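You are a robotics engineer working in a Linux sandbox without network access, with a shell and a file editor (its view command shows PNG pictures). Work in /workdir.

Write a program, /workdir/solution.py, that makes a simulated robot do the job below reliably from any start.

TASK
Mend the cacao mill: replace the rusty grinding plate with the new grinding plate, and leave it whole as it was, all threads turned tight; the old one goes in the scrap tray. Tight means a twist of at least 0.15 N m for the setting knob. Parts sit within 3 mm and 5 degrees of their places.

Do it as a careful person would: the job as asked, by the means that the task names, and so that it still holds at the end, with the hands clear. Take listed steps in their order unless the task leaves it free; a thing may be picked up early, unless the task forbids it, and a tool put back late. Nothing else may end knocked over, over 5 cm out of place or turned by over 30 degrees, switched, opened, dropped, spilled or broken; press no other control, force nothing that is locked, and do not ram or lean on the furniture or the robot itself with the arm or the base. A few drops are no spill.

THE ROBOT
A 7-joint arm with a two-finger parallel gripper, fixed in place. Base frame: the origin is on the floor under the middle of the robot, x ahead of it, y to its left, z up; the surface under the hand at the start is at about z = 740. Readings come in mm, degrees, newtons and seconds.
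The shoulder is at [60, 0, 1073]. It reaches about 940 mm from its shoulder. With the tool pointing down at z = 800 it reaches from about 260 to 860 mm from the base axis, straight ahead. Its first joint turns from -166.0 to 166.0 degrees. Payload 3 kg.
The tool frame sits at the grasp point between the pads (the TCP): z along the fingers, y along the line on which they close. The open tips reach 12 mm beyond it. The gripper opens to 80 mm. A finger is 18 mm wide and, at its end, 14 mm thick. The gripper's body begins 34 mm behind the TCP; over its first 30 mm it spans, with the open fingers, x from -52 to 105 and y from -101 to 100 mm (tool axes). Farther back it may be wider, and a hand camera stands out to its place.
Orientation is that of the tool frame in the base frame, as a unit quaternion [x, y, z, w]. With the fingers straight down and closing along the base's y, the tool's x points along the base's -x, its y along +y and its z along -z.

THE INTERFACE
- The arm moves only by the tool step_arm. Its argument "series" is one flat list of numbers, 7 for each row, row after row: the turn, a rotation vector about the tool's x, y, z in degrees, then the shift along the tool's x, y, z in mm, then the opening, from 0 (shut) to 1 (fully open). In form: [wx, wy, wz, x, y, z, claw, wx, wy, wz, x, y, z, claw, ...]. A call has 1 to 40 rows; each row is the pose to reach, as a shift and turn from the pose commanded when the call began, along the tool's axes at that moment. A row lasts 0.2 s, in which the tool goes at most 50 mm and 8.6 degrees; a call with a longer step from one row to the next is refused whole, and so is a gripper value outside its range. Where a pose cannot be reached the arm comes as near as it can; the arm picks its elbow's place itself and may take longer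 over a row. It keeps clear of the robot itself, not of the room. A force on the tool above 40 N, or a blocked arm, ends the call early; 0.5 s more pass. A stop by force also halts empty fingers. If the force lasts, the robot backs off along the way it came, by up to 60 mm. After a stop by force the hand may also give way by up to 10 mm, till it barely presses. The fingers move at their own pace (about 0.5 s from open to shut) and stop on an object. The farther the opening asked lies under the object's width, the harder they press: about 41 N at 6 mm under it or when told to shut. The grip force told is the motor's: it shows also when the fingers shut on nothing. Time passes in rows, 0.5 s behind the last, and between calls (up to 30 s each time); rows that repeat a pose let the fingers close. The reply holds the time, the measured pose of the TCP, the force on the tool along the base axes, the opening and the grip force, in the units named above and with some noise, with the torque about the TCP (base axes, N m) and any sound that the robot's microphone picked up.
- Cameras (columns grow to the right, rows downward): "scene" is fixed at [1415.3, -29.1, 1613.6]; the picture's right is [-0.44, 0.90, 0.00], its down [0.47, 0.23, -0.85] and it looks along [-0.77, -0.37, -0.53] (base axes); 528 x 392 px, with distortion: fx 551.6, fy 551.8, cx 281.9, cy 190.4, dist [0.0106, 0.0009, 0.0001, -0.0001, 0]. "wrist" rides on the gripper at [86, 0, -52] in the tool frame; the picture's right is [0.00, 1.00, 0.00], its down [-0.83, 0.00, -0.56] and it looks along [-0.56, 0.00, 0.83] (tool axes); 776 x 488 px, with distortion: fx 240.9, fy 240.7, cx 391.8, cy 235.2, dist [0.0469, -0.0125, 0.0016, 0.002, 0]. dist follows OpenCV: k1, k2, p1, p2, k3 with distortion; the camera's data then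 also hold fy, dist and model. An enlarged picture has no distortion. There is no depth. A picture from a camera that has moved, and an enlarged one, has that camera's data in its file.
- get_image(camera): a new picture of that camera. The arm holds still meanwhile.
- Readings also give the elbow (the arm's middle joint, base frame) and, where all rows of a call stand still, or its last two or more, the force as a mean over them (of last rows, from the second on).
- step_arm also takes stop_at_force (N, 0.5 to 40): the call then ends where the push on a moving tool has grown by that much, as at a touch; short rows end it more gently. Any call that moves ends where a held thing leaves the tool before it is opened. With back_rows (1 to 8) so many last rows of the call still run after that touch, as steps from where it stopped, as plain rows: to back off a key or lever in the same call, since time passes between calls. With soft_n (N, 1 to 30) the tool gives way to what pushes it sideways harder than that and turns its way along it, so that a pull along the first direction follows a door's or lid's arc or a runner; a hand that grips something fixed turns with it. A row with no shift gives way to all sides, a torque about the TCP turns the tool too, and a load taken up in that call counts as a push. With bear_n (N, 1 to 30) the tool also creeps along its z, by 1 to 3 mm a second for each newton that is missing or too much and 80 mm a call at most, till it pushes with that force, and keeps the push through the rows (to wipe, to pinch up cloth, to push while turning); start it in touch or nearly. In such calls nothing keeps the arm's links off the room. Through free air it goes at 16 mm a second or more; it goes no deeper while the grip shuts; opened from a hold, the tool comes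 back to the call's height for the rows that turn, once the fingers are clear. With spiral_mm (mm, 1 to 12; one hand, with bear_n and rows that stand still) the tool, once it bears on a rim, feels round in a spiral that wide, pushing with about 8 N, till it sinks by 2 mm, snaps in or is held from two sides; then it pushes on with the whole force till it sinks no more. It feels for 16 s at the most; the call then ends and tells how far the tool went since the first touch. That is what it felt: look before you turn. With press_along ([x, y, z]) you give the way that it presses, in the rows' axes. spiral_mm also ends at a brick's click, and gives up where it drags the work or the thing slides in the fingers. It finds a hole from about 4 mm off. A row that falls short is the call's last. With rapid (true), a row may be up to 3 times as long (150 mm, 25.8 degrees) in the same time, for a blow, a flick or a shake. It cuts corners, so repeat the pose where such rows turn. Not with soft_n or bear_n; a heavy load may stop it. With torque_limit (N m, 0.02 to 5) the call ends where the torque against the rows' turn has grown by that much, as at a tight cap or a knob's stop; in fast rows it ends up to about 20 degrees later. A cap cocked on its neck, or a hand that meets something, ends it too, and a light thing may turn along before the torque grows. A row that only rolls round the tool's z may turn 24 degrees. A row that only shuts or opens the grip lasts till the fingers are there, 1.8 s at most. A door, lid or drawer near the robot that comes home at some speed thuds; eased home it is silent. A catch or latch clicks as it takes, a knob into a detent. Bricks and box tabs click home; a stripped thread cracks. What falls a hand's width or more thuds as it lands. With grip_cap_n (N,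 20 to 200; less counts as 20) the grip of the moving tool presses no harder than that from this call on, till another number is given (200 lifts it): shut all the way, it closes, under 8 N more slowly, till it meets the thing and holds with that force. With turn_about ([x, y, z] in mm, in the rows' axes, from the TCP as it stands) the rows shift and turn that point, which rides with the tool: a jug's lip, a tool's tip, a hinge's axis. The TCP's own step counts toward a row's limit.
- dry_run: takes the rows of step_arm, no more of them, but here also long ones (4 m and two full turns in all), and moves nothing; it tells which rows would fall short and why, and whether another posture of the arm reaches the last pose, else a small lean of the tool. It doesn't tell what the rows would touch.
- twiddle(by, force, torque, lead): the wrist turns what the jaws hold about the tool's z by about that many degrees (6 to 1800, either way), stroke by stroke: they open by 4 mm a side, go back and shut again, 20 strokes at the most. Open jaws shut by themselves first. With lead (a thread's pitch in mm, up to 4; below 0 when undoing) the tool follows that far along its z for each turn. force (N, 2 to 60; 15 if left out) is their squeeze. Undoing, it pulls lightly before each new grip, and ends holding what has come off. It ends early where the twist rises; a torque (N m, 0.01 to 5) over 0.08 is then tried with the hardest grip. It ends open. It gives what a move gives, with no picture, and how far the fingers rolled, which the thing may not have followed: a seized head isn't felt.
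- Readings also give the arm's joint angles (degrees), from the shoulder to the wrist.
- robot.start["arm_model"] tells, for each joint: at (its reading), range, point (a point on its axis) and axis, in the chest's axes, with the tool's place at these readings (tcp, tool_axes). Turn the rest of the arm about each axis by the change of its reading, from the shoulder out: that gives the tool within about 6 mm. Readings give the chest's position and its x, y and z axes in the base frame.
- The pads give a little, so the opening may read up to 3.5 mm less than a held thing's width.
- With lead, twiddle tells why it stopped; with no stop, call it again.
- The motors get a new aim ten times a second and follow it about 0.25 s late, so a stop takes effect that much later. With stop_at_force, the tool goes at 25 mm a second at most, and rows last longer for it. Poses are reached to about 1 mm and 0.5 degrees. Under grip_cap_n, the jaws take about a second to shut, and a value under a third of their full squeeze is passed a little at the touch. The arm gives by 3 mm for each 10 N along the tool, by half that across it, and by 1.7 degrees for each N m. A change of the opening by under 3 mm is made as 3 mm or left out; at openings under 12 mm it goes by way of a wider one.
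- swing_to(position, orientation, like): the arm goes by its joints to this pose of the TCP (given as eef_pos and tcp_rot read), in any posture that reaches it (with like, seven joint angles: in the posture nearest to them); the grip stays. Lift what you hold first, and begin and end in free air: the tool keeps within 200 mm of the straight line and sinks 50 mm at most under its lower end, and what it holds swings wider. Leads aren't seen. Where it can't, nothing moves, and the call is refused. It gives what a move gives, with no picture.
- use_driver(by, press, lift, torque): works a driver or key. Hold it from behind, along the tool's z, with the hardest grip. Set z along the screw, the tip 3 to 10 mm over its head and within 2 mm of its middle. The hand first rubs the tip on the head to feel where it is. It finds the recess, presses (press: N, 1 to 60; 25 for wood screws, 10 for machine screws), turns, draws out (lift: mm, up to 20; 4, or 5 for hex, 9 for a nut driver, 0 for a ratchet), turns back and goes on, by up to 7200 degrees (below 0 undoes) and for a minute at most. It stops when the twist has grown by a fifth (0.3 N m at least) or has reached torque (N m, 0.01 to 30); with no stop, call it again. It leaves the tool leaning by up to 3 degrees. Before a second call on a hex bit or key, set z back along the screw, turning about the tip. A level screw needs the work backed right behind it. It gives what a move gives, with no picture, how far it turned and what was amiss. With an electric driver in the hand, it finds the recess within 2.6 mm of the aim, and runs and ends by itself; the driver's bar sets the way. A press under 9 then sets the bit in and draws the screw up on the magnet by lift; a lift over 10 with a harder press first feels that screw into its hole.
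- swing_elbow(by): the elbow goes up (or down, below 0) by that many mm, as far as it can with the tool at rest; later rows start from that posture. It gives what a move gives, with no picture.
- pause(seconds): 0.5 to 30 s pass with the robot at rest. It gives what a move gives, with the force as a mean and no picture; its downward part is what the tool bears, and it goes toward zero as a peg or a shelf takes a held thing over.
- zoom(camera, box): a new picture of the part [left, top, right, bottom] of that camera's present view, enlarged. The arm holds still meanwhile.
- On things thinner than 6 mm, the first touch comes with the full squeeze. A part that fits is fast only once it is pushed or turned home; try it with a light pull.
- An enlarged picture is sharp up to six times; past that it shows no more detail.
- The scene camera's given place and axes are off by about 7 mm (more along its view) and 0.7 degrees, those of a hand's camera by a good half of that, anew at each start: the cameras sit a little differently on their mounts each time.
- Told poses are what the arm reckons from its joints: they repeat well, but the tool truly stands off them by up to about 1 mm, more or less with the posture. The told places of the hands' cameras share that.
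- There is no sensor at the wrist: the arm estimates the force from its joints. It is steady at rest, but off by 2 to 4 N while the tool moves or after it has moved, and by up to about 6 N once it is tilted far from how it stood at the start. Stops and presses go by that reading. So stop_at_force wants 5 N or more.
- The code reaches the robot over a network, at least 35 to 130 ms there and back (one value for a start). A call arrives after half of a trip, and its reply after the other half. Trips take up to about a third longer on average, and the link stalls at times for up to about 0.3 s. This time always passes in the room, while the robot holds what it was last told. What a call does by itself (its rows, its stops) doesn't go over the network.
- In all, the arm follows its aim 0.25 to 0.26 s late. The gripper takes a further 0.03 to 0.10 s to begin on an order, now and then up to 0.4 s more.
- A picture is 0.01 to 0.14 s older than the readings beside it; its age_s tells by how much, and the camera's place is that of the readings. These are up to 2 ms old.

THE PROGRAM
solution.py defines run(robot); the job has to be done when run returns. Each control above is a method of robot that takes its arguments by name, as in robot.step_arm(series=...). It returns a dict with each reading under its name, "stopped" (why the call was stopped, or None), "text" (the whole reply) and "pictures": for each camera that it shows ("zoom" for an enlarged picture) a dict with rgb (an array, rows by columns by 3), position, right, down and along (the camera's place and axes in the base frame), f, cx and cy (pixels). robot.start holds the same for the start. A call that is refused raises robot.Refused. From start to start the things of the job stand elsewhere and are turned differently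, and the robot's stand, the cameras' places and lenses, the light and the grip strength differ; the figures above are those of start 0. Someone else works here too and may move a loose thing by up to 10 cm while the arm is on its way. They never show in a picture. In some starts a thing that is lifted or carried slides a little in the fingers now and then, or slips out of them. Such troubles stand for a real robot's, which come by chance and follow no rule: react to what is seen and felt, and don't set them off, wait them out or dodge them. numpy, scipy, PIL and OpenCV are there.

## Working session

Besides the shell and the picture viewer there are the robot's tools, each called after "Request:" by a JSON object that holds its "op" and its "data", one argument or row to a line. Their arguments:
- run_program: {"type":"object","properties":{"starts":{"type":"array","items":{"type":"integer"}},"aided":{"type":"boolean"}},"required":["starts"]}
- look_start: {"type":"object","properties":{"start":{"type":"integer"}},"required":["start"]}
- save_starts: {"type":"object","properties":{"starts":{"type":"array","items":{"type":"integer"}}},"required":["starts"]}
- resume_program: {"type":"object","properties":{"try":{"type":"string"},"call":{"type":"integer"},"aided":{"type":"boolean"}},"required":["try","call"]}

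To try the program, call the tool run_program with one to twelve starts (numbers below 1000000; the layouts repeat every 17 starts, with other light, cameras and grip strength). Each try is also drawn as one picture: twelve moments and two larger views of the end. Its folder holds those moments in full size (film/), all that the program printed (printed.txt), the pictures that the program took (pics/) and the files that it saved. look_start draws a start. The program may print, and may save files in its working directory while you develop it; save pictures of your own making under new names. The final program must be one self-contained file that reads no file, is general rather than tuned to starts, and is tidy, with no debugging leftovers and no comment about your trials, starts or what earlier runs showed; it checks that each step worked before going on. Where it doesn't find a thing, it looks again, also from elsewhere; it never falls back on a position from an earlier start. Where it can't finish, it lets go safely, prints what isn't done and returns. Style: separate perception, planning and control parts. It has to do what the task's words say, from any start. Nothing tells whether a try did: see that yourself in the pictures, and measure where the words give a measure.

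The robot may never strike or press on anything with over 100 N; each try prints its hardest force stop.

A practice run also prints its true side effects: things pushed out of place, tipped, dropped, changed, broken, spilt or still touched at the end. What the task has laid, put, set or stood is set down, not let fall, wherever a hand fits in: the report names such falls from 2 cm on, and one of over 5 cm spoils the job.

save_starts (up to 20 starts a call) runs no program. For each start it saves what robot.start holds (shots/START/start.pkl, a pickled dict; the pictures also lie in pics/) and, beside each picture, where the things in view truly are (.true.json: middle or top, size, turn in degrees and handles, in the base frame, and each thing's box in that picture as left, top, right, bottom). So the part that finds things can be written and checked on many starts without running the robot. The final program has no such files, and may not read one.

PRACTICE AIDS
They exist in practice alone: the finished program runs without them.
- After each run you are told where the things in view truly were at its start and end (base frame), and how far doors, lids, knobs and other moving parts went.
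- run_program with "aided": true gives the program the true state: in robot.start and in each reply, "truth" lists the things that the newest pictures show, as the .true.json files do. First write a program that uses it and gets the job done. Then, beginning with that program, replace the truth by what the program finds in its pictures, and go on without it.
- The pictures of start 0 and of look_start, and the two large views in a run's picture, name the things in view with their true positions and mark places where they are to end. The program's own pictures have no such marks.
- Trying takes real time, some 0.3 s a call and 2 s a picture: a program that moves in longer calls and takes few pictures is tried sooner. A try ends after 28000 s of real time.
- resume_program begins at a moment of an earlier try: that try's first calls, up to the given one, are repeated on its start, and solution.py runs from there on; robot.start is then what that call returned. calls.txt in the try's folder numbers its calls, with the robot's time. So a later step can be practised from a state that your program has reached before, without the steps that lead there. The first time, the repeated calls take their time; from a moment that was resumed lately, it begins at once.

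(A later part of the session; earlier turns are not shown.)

```bash
cd /workdir; ls dev dev/src runs | head -120; wc -l dev/src/*.py dev/stub.py; cat dev/src/00_head.py dev/src/10_things.py
```

```text
dev:
base.py
build_aided.sh
bundle.py
cal.pkl
cal2.pkl
logs.py
mock.py
mockall.sh
mont.py
ov.py
pv.py
shp.py
src
stub.py

dev/src:
00_head.py
10_things.py
20_perception.py
30_planning.py
40_control.py

runs:
002_start0
003_start0
004_start0
005_start0
006_start0
007_start0
008_start0
009_start0
010_start1
010_start11
010_start4
010_start5
010_start6
010_start7
011_start1
011_start22
011_start23
011_start24
011_start32
012_start22
  109 dev/src/00_head.py
  144 dev/src/10_things.py
  162 dev/src/20_perception.py
  208 dev/src/30_planning.py
   92 dev/src/40_control.py
  203 dev/stub.py
  918 total
"""Mend the cacao mill: swap the rusty grinding plate for the new one.

The mill is a stack on a fixed spindle: plate, runner (which carries the hopper), crank and
setting knob.  The upper parts are taken off and parked on the work board, the plates are
exchanged with the hand leaning so that the spindle passes between the gripper and its
camera, and the stack is rebuilt.  Lengths are in mm, angles in degrees, forces in N.
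"""
import functools
import itertools
import math
from dataclasses import dataclass, field

import cv2
import numpy as np
from scipy.spatial.transform import Rotation


class Trouble(Exception):
    """A step could not be done."""


class Slipped(Trouble):
    """The held part has left the fingers."""


# =============================================================================================
# Geometry
# =============================================================================================

UP = np.array([0.0, 0.0, 1.0])


def turn(axis, degrees):
    return Rotation.from_euler(axis, degrees, degrees=True).as_matrix()


def wrap(angle, period=360.0):
    return (angle + period / 2) % period - period / 2


def heading(yaw):
    return np.array([math.cos(math.radians(yaw)), math.sin(math.radians(yaw)), 0.0])


def azimuth(vector):
    return math.degrees(math.atan2(vector[1], vector[0]))


def unit(vectors):
    return vectors / np.maximum(np.linalg.norm(vectors, axis=-1, keepdims=True), 1e-9)


def apart(a, b):
    """Level distance between two points."""
    return float(np.hypot(a[0] - b[0], a[1] - b[1]))


class Pose:
    """A rigid frame: origin p, axes in the columns of R."""

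    def __init__(self, p=(0, 0, 0), R=None):
        self.p = np.array(p, float)
        self.R = np.eye(3) if R is None else np.array(R, float)

    @classmethod
    def level(cls, p, yaw):
        return cls(p, turn("z", yaw))

    @classmethod
    def hand(cls, p, yaw, lean=0.0, roll=0.0):
        """A tool pose, fingers down.  The camera faces `yaw`; a negative lean raises it."""
        return cls(p, turn("ZYX", [yaw, -lean, roll]) @ turn("y", 180))

    def __matmul__(self, other):
        if isinstance(other, Pose):
            return Pose(self.p + self.R @ other.p, self.R @ other.R)
        return np.asarray(other, float) @ self.R.T + self.p

    def inverse(self):
        return Pose(-self.R.T @ self.p, self.R.T)

    def shifted(self, by):
        return Pose(self.p + by, self.R)

    def raised(self, by):
        return Pose(self.p + by * UP, self.R)

    def nudged(self, change):
        """Shifted by (x, y, z) and turned by a rotation vector, both in its own axes."""
        return self @ Pose(change[:3], Rotation.from_rotvec(change[3:], degrees=True).as_matrix())

    def angle_to(self, other):
        return math.degrees(Rotation.from_matrix(self.R.T @ other.R).magnitude())

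    @property
    def yaw(self):
        return azimuth(self.R[:, 0])

    @property
    def tilt(self):
        return math.degrees(math.acos(np.clip(self.R[2, 2], -1, 1)))

    @property
    def hand_angles(self):
        """Yaw, lean and roll of a tool pose."""
        angles = Rotation.from_matrix(self.R @ turn("y", -180)).as_euler("ZYX", degrees=True)
        return angles * [1, -1, 1]


class Box:
    """A box, grown by `rounding` on every side."""

    def __init__(self, low, high, pose=Pose(), rounding=0.0):
        self.low, self.high = np.array(low, float), np.array(high, float)
        self.pose, self.rounding = pose, rounding

    def placed(self, pose):
        return Box(self.low, self.high, pose @ self.pose, self.rounding)

    def distance(self, points):
        local = (points - self.pose.p) @ self.pose.R
        out = np.maximum(self.low - local, local - self.high)
        outside = np.linalg.norm(np.maximum(out, 0), axis=-1)
        return outside + np.minimum(out.max(axis=-1), 0) - self.rounding


class Drum:
    """A cylinder about its frame's z, hollow where it has a bore."""

    def __init__(self, radius, bottom, top, bore=0.0, pose=Pose()):
        self.radius, self.bottom, self.top, self.bore, self.pose = radius, bottom, top, bore, pose

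    def placed(self, pose):
        return Drum(self.radius, self.bottom, self.top, self.bore, pose @ self.pose)

    def distance(self, points):
        local = (points - self.pose.p) @ self.pose.R
        r, z = np.hypot(local[..., 0], local[..., 1]), local[..., 2]
        side = np.maximum(r - self.radius, self.bore - r) if self.bore else r - self.radius
        end = np.maximum(z - self.top, self.bottom - z)
        outside = np.hypot(np.maximum(side, 0), np.maximum(end, 0))
        return outside + np.minimum(np.maximum(side, end), 0)


def line(a, b, radius=0.0, step=1.5):
    """Rows of (point, tangent, radius) along an edge; with a radius, along a round bar."""
    a, b = np.array(a, float), np.array(b, float)
    count = max(2, round(np.linalg.norm(b - a) / step))
    shares = (np.arange(count)[:, None] + 0.5) / count
    return np.hstack([a + shares * (b - a), np.tile([*unit(b - a), radius], (count, 1))])


def square(half, z, radius=0.0, step=1.5):
    corners = [(half, half, z), (-half, half, z), (-half, -half, z), (half, -half, z)]
    return np.vstack([line(corners[k - 1], corners[k], radius, step) for k in range(4)])


def ring(radius, z, x=0.0, step=2.0):
    angles = np.linspace(0, 2 * math.pi, round(2 * math.pi * radius / step), endpoint=False)
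    cos, sin, zero = np.cos(angles), np.sin(angles), 0 * angles
    return np.column_stack([x + radius * cos, radius * sin, zero + z, -sin, cos, zero, zero])


def sides(radius, bottom, top, x=0.0, step=1.5):
    return line((x, 0, bottom), (x, 0, top), radius, step)


# =============================================================================================
# The things of the job.  Each has its origin under its axis, and z up as it sits on the mill.
# =============================================================================================

CAMERA_AT = np.array([86.0, 0.0, -52.0])
TABLE_Z, BOARD_THICKNESS = 740.0, 12.0
SPINDLE_TOP, THREAD_PITCH = 156.0, 1.25


@dataclass(eq=False)
class Thing:
    name: str
    solids: list
    symmetry: float = 0.0       # the turn about z that leaves it the same; 0 for any
    seat: float = 0.0           # height of its origin on the mill, over the board
    grip_height: float = 0.0
    width: float = 0.0          # between the fingers
    grip_yaws: tuple = ()
    leans: tuple = (0,)
    balls: list = field(default_factory=list)
    footprint: list = field(default_factory=list)
    edges: list = field(default_factory=list)

    def outline(self, eye):
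        """Points and tangents of the edges; round bars show theirs where the sight grazes them."""
        rows = np.vstack(self.edges)
        rows = np.vstack([rows, rows[rows[:, 6] > 0] * [1, 1, 1, 1, 1, 1, -1]])
        points, tangents, radii = rows[:, :3], rows[:, 3:6], rows[:, 6:]
        aside = np.cross(tangents, eye - points)
        sine = np.clip(radii / (np.linalg.norm(aside, axis=1, keepdims=True) + 1e-6), -1, 1)
        toward = np.cross(unit(aside), tangents)
        return points + radii * (unit(aside) * np.sqrt(1 - sine ** 2) + toward * sine), tangents


ANY_YAW = tuple(range(0, 360, 15))
STAND = Thing("stand", [Box((-75, -75, 0), (75, 75, 10)), Drum(64, 0, 24), Drum(24, 0, 46),
                        Drum(4, 0, SPINDLE_TOP)], symmetry=90)
TRAY = Thing("scrap tray", [Box((57, -60, 0), (60, 60, 20), Pose.level((0, 0, 0), side))
                            for side in (0, 90, 180, 270)], symmetry=90)
LEAFLET = Thing("leaflet", [Box((-210, -12, 0), (210, 0, 300), Pose((0, 0, 0), turn("x", 28))),
                            Box((-210, -200, 0), (210, -70, 130))], symmetry=360)
KNOB = Thing("setting knob", [Drum(14.5, 0, 24)], seat=141, grip_height=21, width=28.3,
             grip_yaws=ANY_YAW, balls=[(0, 0, 12, 17)], footprint=[(0, 0, 15)])
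CRANK = Thing("crank", [Box((-15, -15, 0), (15, 15, 16)), Box((15, -8, 0), (90, 8, 6)),
                        Drum(12, 6, 46, pose=Pose((81, 0, 0)))],
              symmetry=360, seat=125, grip_height=14, width=29.4, grip_yaws=(0, 180),
              balls=[(0, 0, 12, 20), (30, 0, 5, 10), (55, 0, 5, 10), (81, 0, 10, 15), (81, 0, 35, 15)],
              footprint=[(0, 0, 21), (42, 0, 14), (81, 0, 14)])
RUNNER = Thing("runner", [Drum(29.5, 0, 56), Drum(12, 0, 75)], symmetry=90, seat=62,
               grip_height=76, width=15.7, grip_yaws=(0, 90, 180, 270), leans=(0, 10, -10, 18, -18),
               balls=[(x, y, z, 16) for x, y in ((16, 0), (-16, 0), (0, 16), (0, -16)) for z in (14, 42)],
               footprint=[(0, 0, 30)])
PLATE_SHAPE = dict(solids=[Drum(28, 0, 16)], symmetry=90, seat=46, grip_height=17, width=55.4,
                   grip_yaws=ANY_YAW, leans=(-42,), footprint=[(0, 0, 28)],
                   balls=[(x, y, 8, 13) for x, y in ((17, 0), (-17, 0), (0, 17), (0, -17))])
OLD_PLATE = Thing("rusty plate", **PLATE_SHAPE)
NEW_PLATE = Thing("new plate", **PLATE_SHAPE)


class Bench:
    """Where the things are believed to be."""

    def __init__(self):
        self.where = {}
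        self.board = None       # a Box
        self.crank_yaw = None

    @property
    def level(self):
        return self.where[STAND].p[2]

    @property
    def table(self):
        return Box((-2e3, -2e3, 0), (2e3, 2e3, self.level))

    def seat(self, part, yaw):
        return Pose.level(self.where[STAND].p + part.seat * UP, yaw)

    def on_mill(self, part):
        return part in self.where and apart(self.where[part].p, self.where[STAND].p) < 12

    def obstacles(self, ignore=()):
        return [solid.placed(pose) for thing, pose in self.where.items() if thing not in ignore
                for solid in thing.solids]
```

```bash
cd /workdir; cat dev/src/20_perception.py dev/src/30_planning.py
```

```text
# =============================================================================================
# Perception
# =============================================================================================

class View:
    """A picture with its camera.  `mount` corrects the place that is told for the camera."""

    def __init__(self, picture, mount=Pose(), near=()):
        axes = np.column_stack([picture["right"], picture["down"], picture["along"]])
        self.camera = Pose(picture["position"], Rotation.from_matrix(axes).as_matrix()) @ mount
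        self.focal = np.array([picture["f"], picture.get("fy", picture["f"])])
        self.centre = np.array([picture["cx"], picture["cy"]])
        self.distortion = np.array(picture.get("dist", np.zeros(5)), float)
        self.rgb = picture["rgb"]
        self.size = np.array(self.rgb.shape[1::-1])
        self.near = list(near)      # solids of the hand that are in the way

    def pixels(self, local):
        """Where points, given in the camera's frame, appear."""
        x, y = np.moveaxis(local[..., :2] / np.maximum(local[..., 2:], 1e-3), -1, 0)
        k1, k2, p1, p2, _ = self.distortion
        r2 = np.minimum(x * x + y * y, 4.0)
        bulge = 1 + k1 * r2 + k2 * r2 * r2
        bent = [x * bulge + 2 * p1 * x * y + p2 * (r2 + 2 * x * x),
                y * bulge + 2 * p2 * x * y + p1 * (r2 + 2 * y * y)]
        return np.stack(bent, axis=-1) * self.focal + self.centre

    def project(self, points):
        return self.pixels(self.camera.inverse() @ points)

    def holds(self, pixels, border=2):
        return ((pixels > border) & (pixels < self.size - 1 - border)).all(axis=-1)

    def hides(self, points, solids):
        """Which points have one of the solids between them and the camera."""
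        sight = unit(self.camera.p - points)
        steps = points[:, None] + np.linspace(0, 14.5, 60)[:, None] ** 2 * sight[:, None]
        hidden = np.zeros(len(points), bool)
        for solid in solids:
            hidden |= solid.distance(steps).min(axis=1) < -0.05
        return hidden

    @staticmethod
    def sample(image, pixels):
        pixels = pixels.astype(np.float32)
        return cv2.remap(image, pixels[..., 0], pixels[..., 1], cv2.INTER_LINEAR,
                         borderMode=cv2.BORDER_REPLICATE)

    def tones(self):
        """Lightness and two hues, as logarithms, so that shade leaves the hues alone."""
        logs = cv2.GaussianBlur(np.log(self.rgb.astype(np.float32) + 15), (0, 0), 1.1)
        return logs @ np.float32([[1 / 3, 1, 0], [1 / 3, -1, -1], [1 / 3, 0, 1]])

    def slopes(self):
        weighted = self.tones * np.float32([1.0, 1.8, 1.5])
        return [cv2.Sobel(weighted, -1, *order, scale=1 / 8) for order in ((1, 0), (0, 1))]


class Trace:
    """The picture's edges that run beside the expected outline of a thing."""

    PEAKS = 5

    def __init__(self, view, thing, local, others, reach):
        """`local` is the thing's pose in the camera's frame; `reach` how far to look, in mm."""
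        pose = view.camera @ local
        points, tangents = thing.outline(local.inverse().p)
        solids = [solid.placed(pose) for solid in thing.solids] + list(others) + view.near
        seen = view.holds(view.pixels(local @ points)) & ((local @ points)[:, 2] > 25)
        seen[seen] = ~view.hides(pose @ points[seen], solids)
        self.view, self.points, tangents = view, points[seen], tangents[seen]
        self.base = view.pixels(local @ self.points)
        along = unit(view.pixels(local @ (self.points + 0.1 * tangents)) - self.base)
        self.normals = along[:, ::-1] * [1, -1]
        self.scale = view.focal[0] / (local @ self.points)[:, 2]
        self.peaks = self.strengths = np.zeros((0, self.PEAKS))
        if seen.any():
            self.find_peaks(along, reach)

    def find_peaks(self, along, reach):
        half = math.ceil(reach * self.scale.max()) + 5
        steps = np.arange(-half, half + 1.0)
        across = self.base[:, None] + steps[:, None] * self.normals[:, None]
        by_x, by_y = (sum(self.view.sample(slope, across + side * along[:, None])
                          for side in (-2, 0, 2)) / 3 for slope in self.view.slopes)
        rise, run = (np.linalg.norm(by_x * way[:, None, :1] + by_y * way[:, None, 1:], axis=-1)
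                     for way in (self.normals, along))
        sharp = rise - cv2.morphologyEx(rise, cv2.MORPH_OPEN, np.ones((1, 11), np.uint8))
        left, middle, right = rise[:, :-2], rise[:, 1:-1], rise[:, 2:]
        strength = np.maximum(sharp - run - 0.004, 0)[:, 1:-1] * (middle > left) * (middle >= right)
        place = steps[1:-1] + 0.5 * (right - left) / np.maximum(2 * middle - left - right, 1e-6)
        best = np.argsort(-strength, axis=1)[:, :self.PEAKS]
        strength = np.take_along_axis(strength, best, axis=1)
        self.peaks = np.take_along_axis(place, best, axis=1) / self.scale[:, None]
        self.strengths = strength / (strength + 0.02)

    def offsets(self, local):
        """How far each outline point moves across the outline, in mm, for another pose."""
        moved = self.view.pixels(local @ self.points) - self.base
        return (moved * self.normals).sum(axis=1) / self.scale


class Fit:
    """Finds the unknowns that lay the outlines of things on the edges in the pictures.

    A sighting is (view, thing, other solids, place), where place(unknowns) gives the thing's
    pose in the camera's frame.  `spread` tells how far each unknown may be from `first`.
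    """

    def __init__(self, sightings, spread, first=None, reach=None):
        self.sightings, self.spread = sightings, np.array(spread, float)
        self.unknowns = np.zeros(len(spread)) if first is None else np.array(first, float)
        self.support = 0.0
        if reach and self.trace(reach):
            self.search(reach)
        for width in (0.9, 0.4):
            if self.trace(4 * width + 1):
                change, self.support = self.refine(np.zeros(len(spread)), (1.5 * width, width))
                self.unknowns = self.unknowns + change

    def trace(self, reach):
        traces, slopes = [], []
        for view, thing, others, place in self.sightings:
            trace = Trace(view, thing, place(self.unknowns), others, reach)
            traces.append(trace)
            slopes.append(np.column_stack([trace.offsets(place(self.unknowns + step)) / 0.05
                                           for step in 0.05 * np.eye(len(self.spread))]))
        self.slopes = np.vstack(slopes)
        self.peaks = np.vstack([trace.peaks for trace in traces])
        self.strengths = np.vstack([trace.strengths for trace in traces])
        self.pixel = np.concatenate([1 / trace.scale for trace in traces])[:, None]
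        return len(self.peaks) >= 20

    def agreement(self, changes, width):
        """For each change, outline point and peak: how well the peak agrees."""
        miss = self.peaks - (changes @ self.slopes.T)[..., None]
        return self.strengths * np.exp(-0.5 * miss ** 2 / (width ** 2 + 0.5 * self.pixel ** 2)), miss

    def search(self, reach):
        """Tries changes all over the spread, and follows the best few home."""
        changes = np.random.default_rng(0).uniform(-1, 1, (1500, len(self.spread))) * self.spread
        changes[:300] *= np.linspace(0, 1, 300)[:, None]
        width = max(0.6, reach / 10)
        scores = np.concatenate([self.agreement(part, width)[0].max(axis=2).mean(axis=1)
                                 for part in np.split(changes, 15)])
        homes = [self.refine(changes[k], (width, 0.7 * width, 0.5)) for k in np.argsort(-scores)[:12]]
        self.unknowns = self.unknowns + max(homes, key=lambda home: home[1])[0]

    def refine(self, change, widths):
        prior = np.diag(1 / self.spread ** 2)
        for width in np.repeat(widths, 4):
            agreement, miss = self.agreement(change, width)
            shares = agreement ** 2
            pull = (shares * miss).sum(axis=1) / (shares.sum(axis=1) + 1e-12)
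            weighted = self.slopes.T * agreement.max(axis=1) * 0.3 / (width ** 2 + self.pixel[:, 0] ** 2)
            change = change + np.linalg.solve(weighted @ self.slopes + prior,
                                              weighted @ pull - prior @ (self.unknowns + change))
        return change, float(self.agreement(change, 0.45)[0].max(axis=1).mean())


# =============================================================================================
# Planning
# =============================================================================================

class Kinematics:
    """The arm's joints, from the robot's own model, and balls that cover its links."""

    HAND_LENGTH = 260.0

    def __init__(self, start):
        model = start["arm_model"]
        origin, axes = np.array(start["chest position"]), np.array(start["chest axes"])
        self.at = np.array(model["at"], float)
        self.low, self.high = np.array(model["range"], float).T
        self.points = origin + np.array(model["point"]) @ axes
        self.axes = unit(np.array(model["axis"]) @ axes)
        self.tool = Pose(start["eef_pos"], Rotation.from_quat(start["tcp_rot"]).as_matrix())
        self.shoulder = self.points[0]
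        elbow, wrist, flange = self.points[3], self.points[5], self.points[6]
        hinge, forearm, pitch, spin = self.axes[3:]
        balls = [(3, elbow + side * hinge, 62) for side in (-40, 40)]
        balls += [(4, wrist - back * forearm, 58) for back in (200, 260, 320)]
        balls += [(4, wrist - back * forearm + side * pitch, 45)
                  for back in (0, 60, 120) for side in (-60, 0, 60)]
        balls += [(5, wrist, 55)] + [(5, flange - back * spin, 56) for back in (50, 100, 130)]
        self.ball_links = [link for link, _, _ in balls]
        self.ball_centres = np.array([centre for _, centre, _ in balls])
        self.ball_radii = np.array([radius for _, _, radius in balls], float)

    def motions(self, joints):
        """How each link has moved from the model's posture, for rows of joint angles."""
        R, p = np.tile(np.eye(3), (len(joints), 1, 1)), np.zeros((len(joints), 3))
        links = []
        for point, axis, change in zip(self.points, self.axes, np.radians(joints - self.at).T):
            step = Rotation.from_rotvec(change[:, None] * axis).as_matrix()
            p = p + np.einsum("nij,nj->ni", R, point - step @ point)
            R = R @ step
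            links.append((R, p))
        return links

    def balls(self, joints):
        links = self.motions(joints)
        return np.stack([links[k][0] @ centre + links[k][1]
                         for k, centre in zip(self.ball_links, self.ball_centres)], axis=1)

    def bearing(self, point):
        return azimuth(point - self.shoulder)

    def wound_yaw(self, pose):
        """The tool's yaw, counted within the travel of the last joint."""
        middle = self.bearing(pose.p) - (self.low[6] + self.high[6]) / 2
        return middle + wrap(pose.hand_angles[0] - middle)

    def solve(self, poses):
        """Elbow-up joint angles for the poses, and whether each one is reached."""
        wrists = np.array([pose @ (0, 0, -self.HAND_LENGTH) for pose in poses])
        angles = np.array([pose.hand_angles for pose in poses])
        joints = np.tile([0.0, 25, 0, 100, 0, 55, 0], (len(poses), 1))
        joints[:, 0] = [self.bearing(pose.p) for pose in poses]
        joints[:, 6] = joints[:, 0] - [self.wound_yaw(pose) for pose in poses]
        rest = np.array([0, 0, 0.3, 0, 0.08, 0, 0])
        for share in np.clip(np.linspace(-0.2, 2.0, 26), 0, 1):
            axes = turn("ZYX", angles * [1, -share, share]) @ turn("y", 180)
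            goal = wrists + self.HAND_LENGTH * axes[:, :, 2]
            links = self.motions(joints)
            R, p = links[-1]
            tcp = R @ self.tool.p + p
            twist = Rotation.from_matrix(axes @ (R @ self.tool.R).transpose(0, 2, 1)).as_rotvec()
            error = np.hstack([(goal - tcp) / 300, twist])
            jacobian = np.zeros((len(poses), 6, 7))
            for k, (R, p) in enumerate(links):
                axis = R @ self.axes[k]
                jacobian[:, :3, k] = np.cross(axis, tcp - (R @ self.points[k] + p)) / 300
                jacobian[:, 3:, k] = axis
            across = jacobian.transpose(0, 2, 1)
            inverse = across @ np.linalg.inv(jacobian @ across + 1e-3 * np.eye(6))
            drift = -rest * np.radians(joints)
            error_left = error - np.einsum("nij,nj->ni", jacobian, drift)
            step = drift + np.einsum("nij,nj->ni", inverse, error_left)
            step /= np.maximum(1, np.abs(step).max(axis=1, keepdims=True) / 0.4)
            joints = np.clip(joints + np.degrees(step), self.low, self.high)
        return joints, np.linalg.norm(error, axis=1) < 0.012

    def strain(self, joints):
        """A cost for postures near a joint's end, a stretched elbow or a straight wrist."""
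        room = np.minimum(joints - self.low, self.high - joints).min(axis=1)
        cost = (np.maximum(0, 35 - room) / 15) ** 2
        cost += (np.maximum(0, 65 - joints[:, 3]) / 20) ** 2
        cost += (np.maximum(0, 28 - np.hypot(joints[:, 5], 0.25 * joints[:, 4])) / 10) ** 2
        cost += (joints[:, 2] / 50) ** 2 + (joints[:, 4] / 120) ** 2
        return np.where((room < 8) | (joints[:, 3] < 36), np.inf, cost)


def hand_balls(opening):
    """Balls (x, y, z, radius in the tool frame) that cover the gripper and its camera."""
    balls = [(0, y, z, r) for y in range(-84, 85, 21) for z, r in ((-54, 21), (-78, 25), (-102, 30))]
    balls += [(-43, y, z, 12) for y in (-14, 0, 14) for z in (-54, -74)]
    balls += [(92, 0, -66, 21), (58, 0, -83, 12)]
    for side in (-1, 1):
        balls += [(0, side * (opening / 2 + 5), 2, 12), (0, side * (opening / 2 + 14), -20, 14)]
    return np.array(balls, float)


def clearance(centres, radii, obstacles):
    """The least gap between balls (rows of them, one row for a pose) and the obstacles."""
    gap = np.full(centres.shape[:-1], 1e3)
    for obstacle in obstacles:
        gap = np.minimum(gap, obstacle.distance(centres) - radii)
    return gap.min(axis=-1)


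class Planner:
    """Chooses grips, viewpoints, parking places and routes that are in reach and clear."""

    HAND_GAP, ARM_GAP, ROUTE_GAP = 3.0, 20.0, 22.0

    def __init__(self, kinematics, bench):
        self.kinematics, self.bench = kinematics, bench

    def hand_gaps(self, poses, balls, obstacles):
        centres = np.array([pose @ balls[:, :3] for pose in poses])
        return clearance(centres, balls[:, 3], obstacles)

    def arm_gaps(self, joints):
        balls = self.kinematics.balls(joints)
        return clearance(balls, self.kinematics.ball_radii, self.bench.obstacles())

    def costs(self, options, opening=80.0, ignore=()):
        """The cost of each option, a list of tool poses that all have to be taken."""
        poses = [pose for option in options for pose in option]
        joints, reached = self.kinematics.solve(poses)
        hand = self.hand_gaps(poses, hand_balls(opening), self.bench.obstacles(ignore))
        arm = self.arm_gaps(joints)
        cost = self.kinematics.strain(joints)
        cost += 20 / np.clip(hand, 1, 40) + (np.maximum(0, 45 - arm) / 12) ** 2
        cost[~reached | (hand < self.HAND_GAP) | (arm < self.ARM_GAP)] = np.inf
        ends = np.cumsum([len(option) for option in options])
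        return np.array([part.max() for part in np.split(cost, ends[:-1])])

    @staticmethod
    def cheapest(costs, what):
        if not np.isfinite(costs).any():
            raise Trouble(f"no clear way to {what}")
        return int(np.argmin(costs))

    def viewpoints(self, point, distance, leans=(-40, -20, 0, 15)):
        """Tool poses that show `point` clear of the fingers, with their costs."""
        poses = []
        for yaw, lean, aside in itertools.product(range(0, 360, 15), leans, (0, 14)):
            R = Pose.hand((0, 0, 0), yaw, lean).R
            sight = turn("y", -4 - aside) @ (0, 0, 1)
            poses.append(Pose(point - R @ (CAMERA_AT + distance * sight), R))
        costs = self.costs([[pose] for pose in poses])
        costs[self.hand_gaps(poses, hand_balls(80), self.bench.obstacles()) < 30] = np.inf
        return poses, costs

    def route(self, start, start_yaw, goal, balls):
        """Tool poses along the shortest clear way: up, across (round a corner if need be), down."""
        first = np.r_[start.p, start_yaw, start.hand_angles[1:]]
        last = np.r_[goal.p, self.kinematics.wound_yaw(goal), goal.hand_angles[1:]]
        obstacles = self.bench.obstacles() + [self.bench.table]
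        end_gaps = np.minimum(self.hand_gaps([start, goal], balls, obstacles) - 2, 10)
        least_bend = min(50, self.kinematics.solve([start, goal])[0][:, 3].min() - 3)

        @functools.cache
        def clear(a, b):
            steps = np.linspace(a, b, 2 + int(self.rows(np.subtract(b, a)) * 2))
            poses = [Pose.hand(step[:3], *step[3:]) for step in steps]
            wanted = self.ROUTE_GAP
            for end, gap in zip((first, last), end_gaps):
                away = np.hypot(*(steps - end)[:, :2].T) + np.abs(steps - end)[:, 3:].sum(axis=1)
                wanted = np.minimum(wanted, gap + 0.15 * away)
            if (self.hand_gaps(poses, balls, obstacles) < wanted).any():
                return False
            joints, reached = self.kinematics.solve(poses[::-2])
            smooth = np.abs(np.diff(joints, axis=0)).max(initial=0) < 30
            return (smooth and reached.all() and joints[:, 3].min() > least_bend
                    and self.arm_gaps(joints).min() > self.ARM_GAP)

        up = np.r_[UP, 0, 0, 0]
        middle = (first + last) / 2
        outward = np.r_[heading(self.kinematics.bearing(middle[:3])), 0, 0, 0]
        corners = [[]] + [[middle * [1, 1, 1, 1, lean, 1] + rise * up + out * outward]
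                          for rise in (0, 60, 120, 200, 300) for out in (0, -70, -150, 70)
                          for lean in (1, 0)]
        lifts = (0, 20, 45, 80, 120, 170, 230)
        ways = [np.array([first, first + rise * up, *corner, last + fall * up, last])
                for corner in corners for rise in lifts for fall in lifts]
        ways.sort(key=lambda way: sum(map(self.rows, np.diff(way, axis=0))) + 4 * len(way))
        for way in ways:
            legs = [(tuple(a), tuple(b)) for a, b in zip(way, way[1:]) if (a != b).any()]
            if all(clear(a, b) for a, b in legs):
                return [pose for a, b in legs for pose in self.leg(np.array(a), np.array(b))]
        raise Trouble("no clear route")

    @staticmethod
    def rows(change):
        """How many rows a change of (x, y, z, yaw, lean, roll) takes at travelling speed."""
        return max(np.linalg.norm(change[:3]) / 28, np.abs(change[3:]).sum() / 7.5)

    def leg(self, first, last):
        """Poses from one (x, y, z, yaw, lean, roll) to another, easing in and out."""
        count = math.ceil(self.rows(last - first)) + 2
        steps = np.minimum(np.minimum(np.arange(count) + 0.5, np.arange(count)[::-1] + 0.5), 2)
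        shares = np.cumsum(steps) / steps.sum()
        return [Pose.hand(at[:3], *at[3:]) for at in first + shares[:, None] * (last - first)]
```

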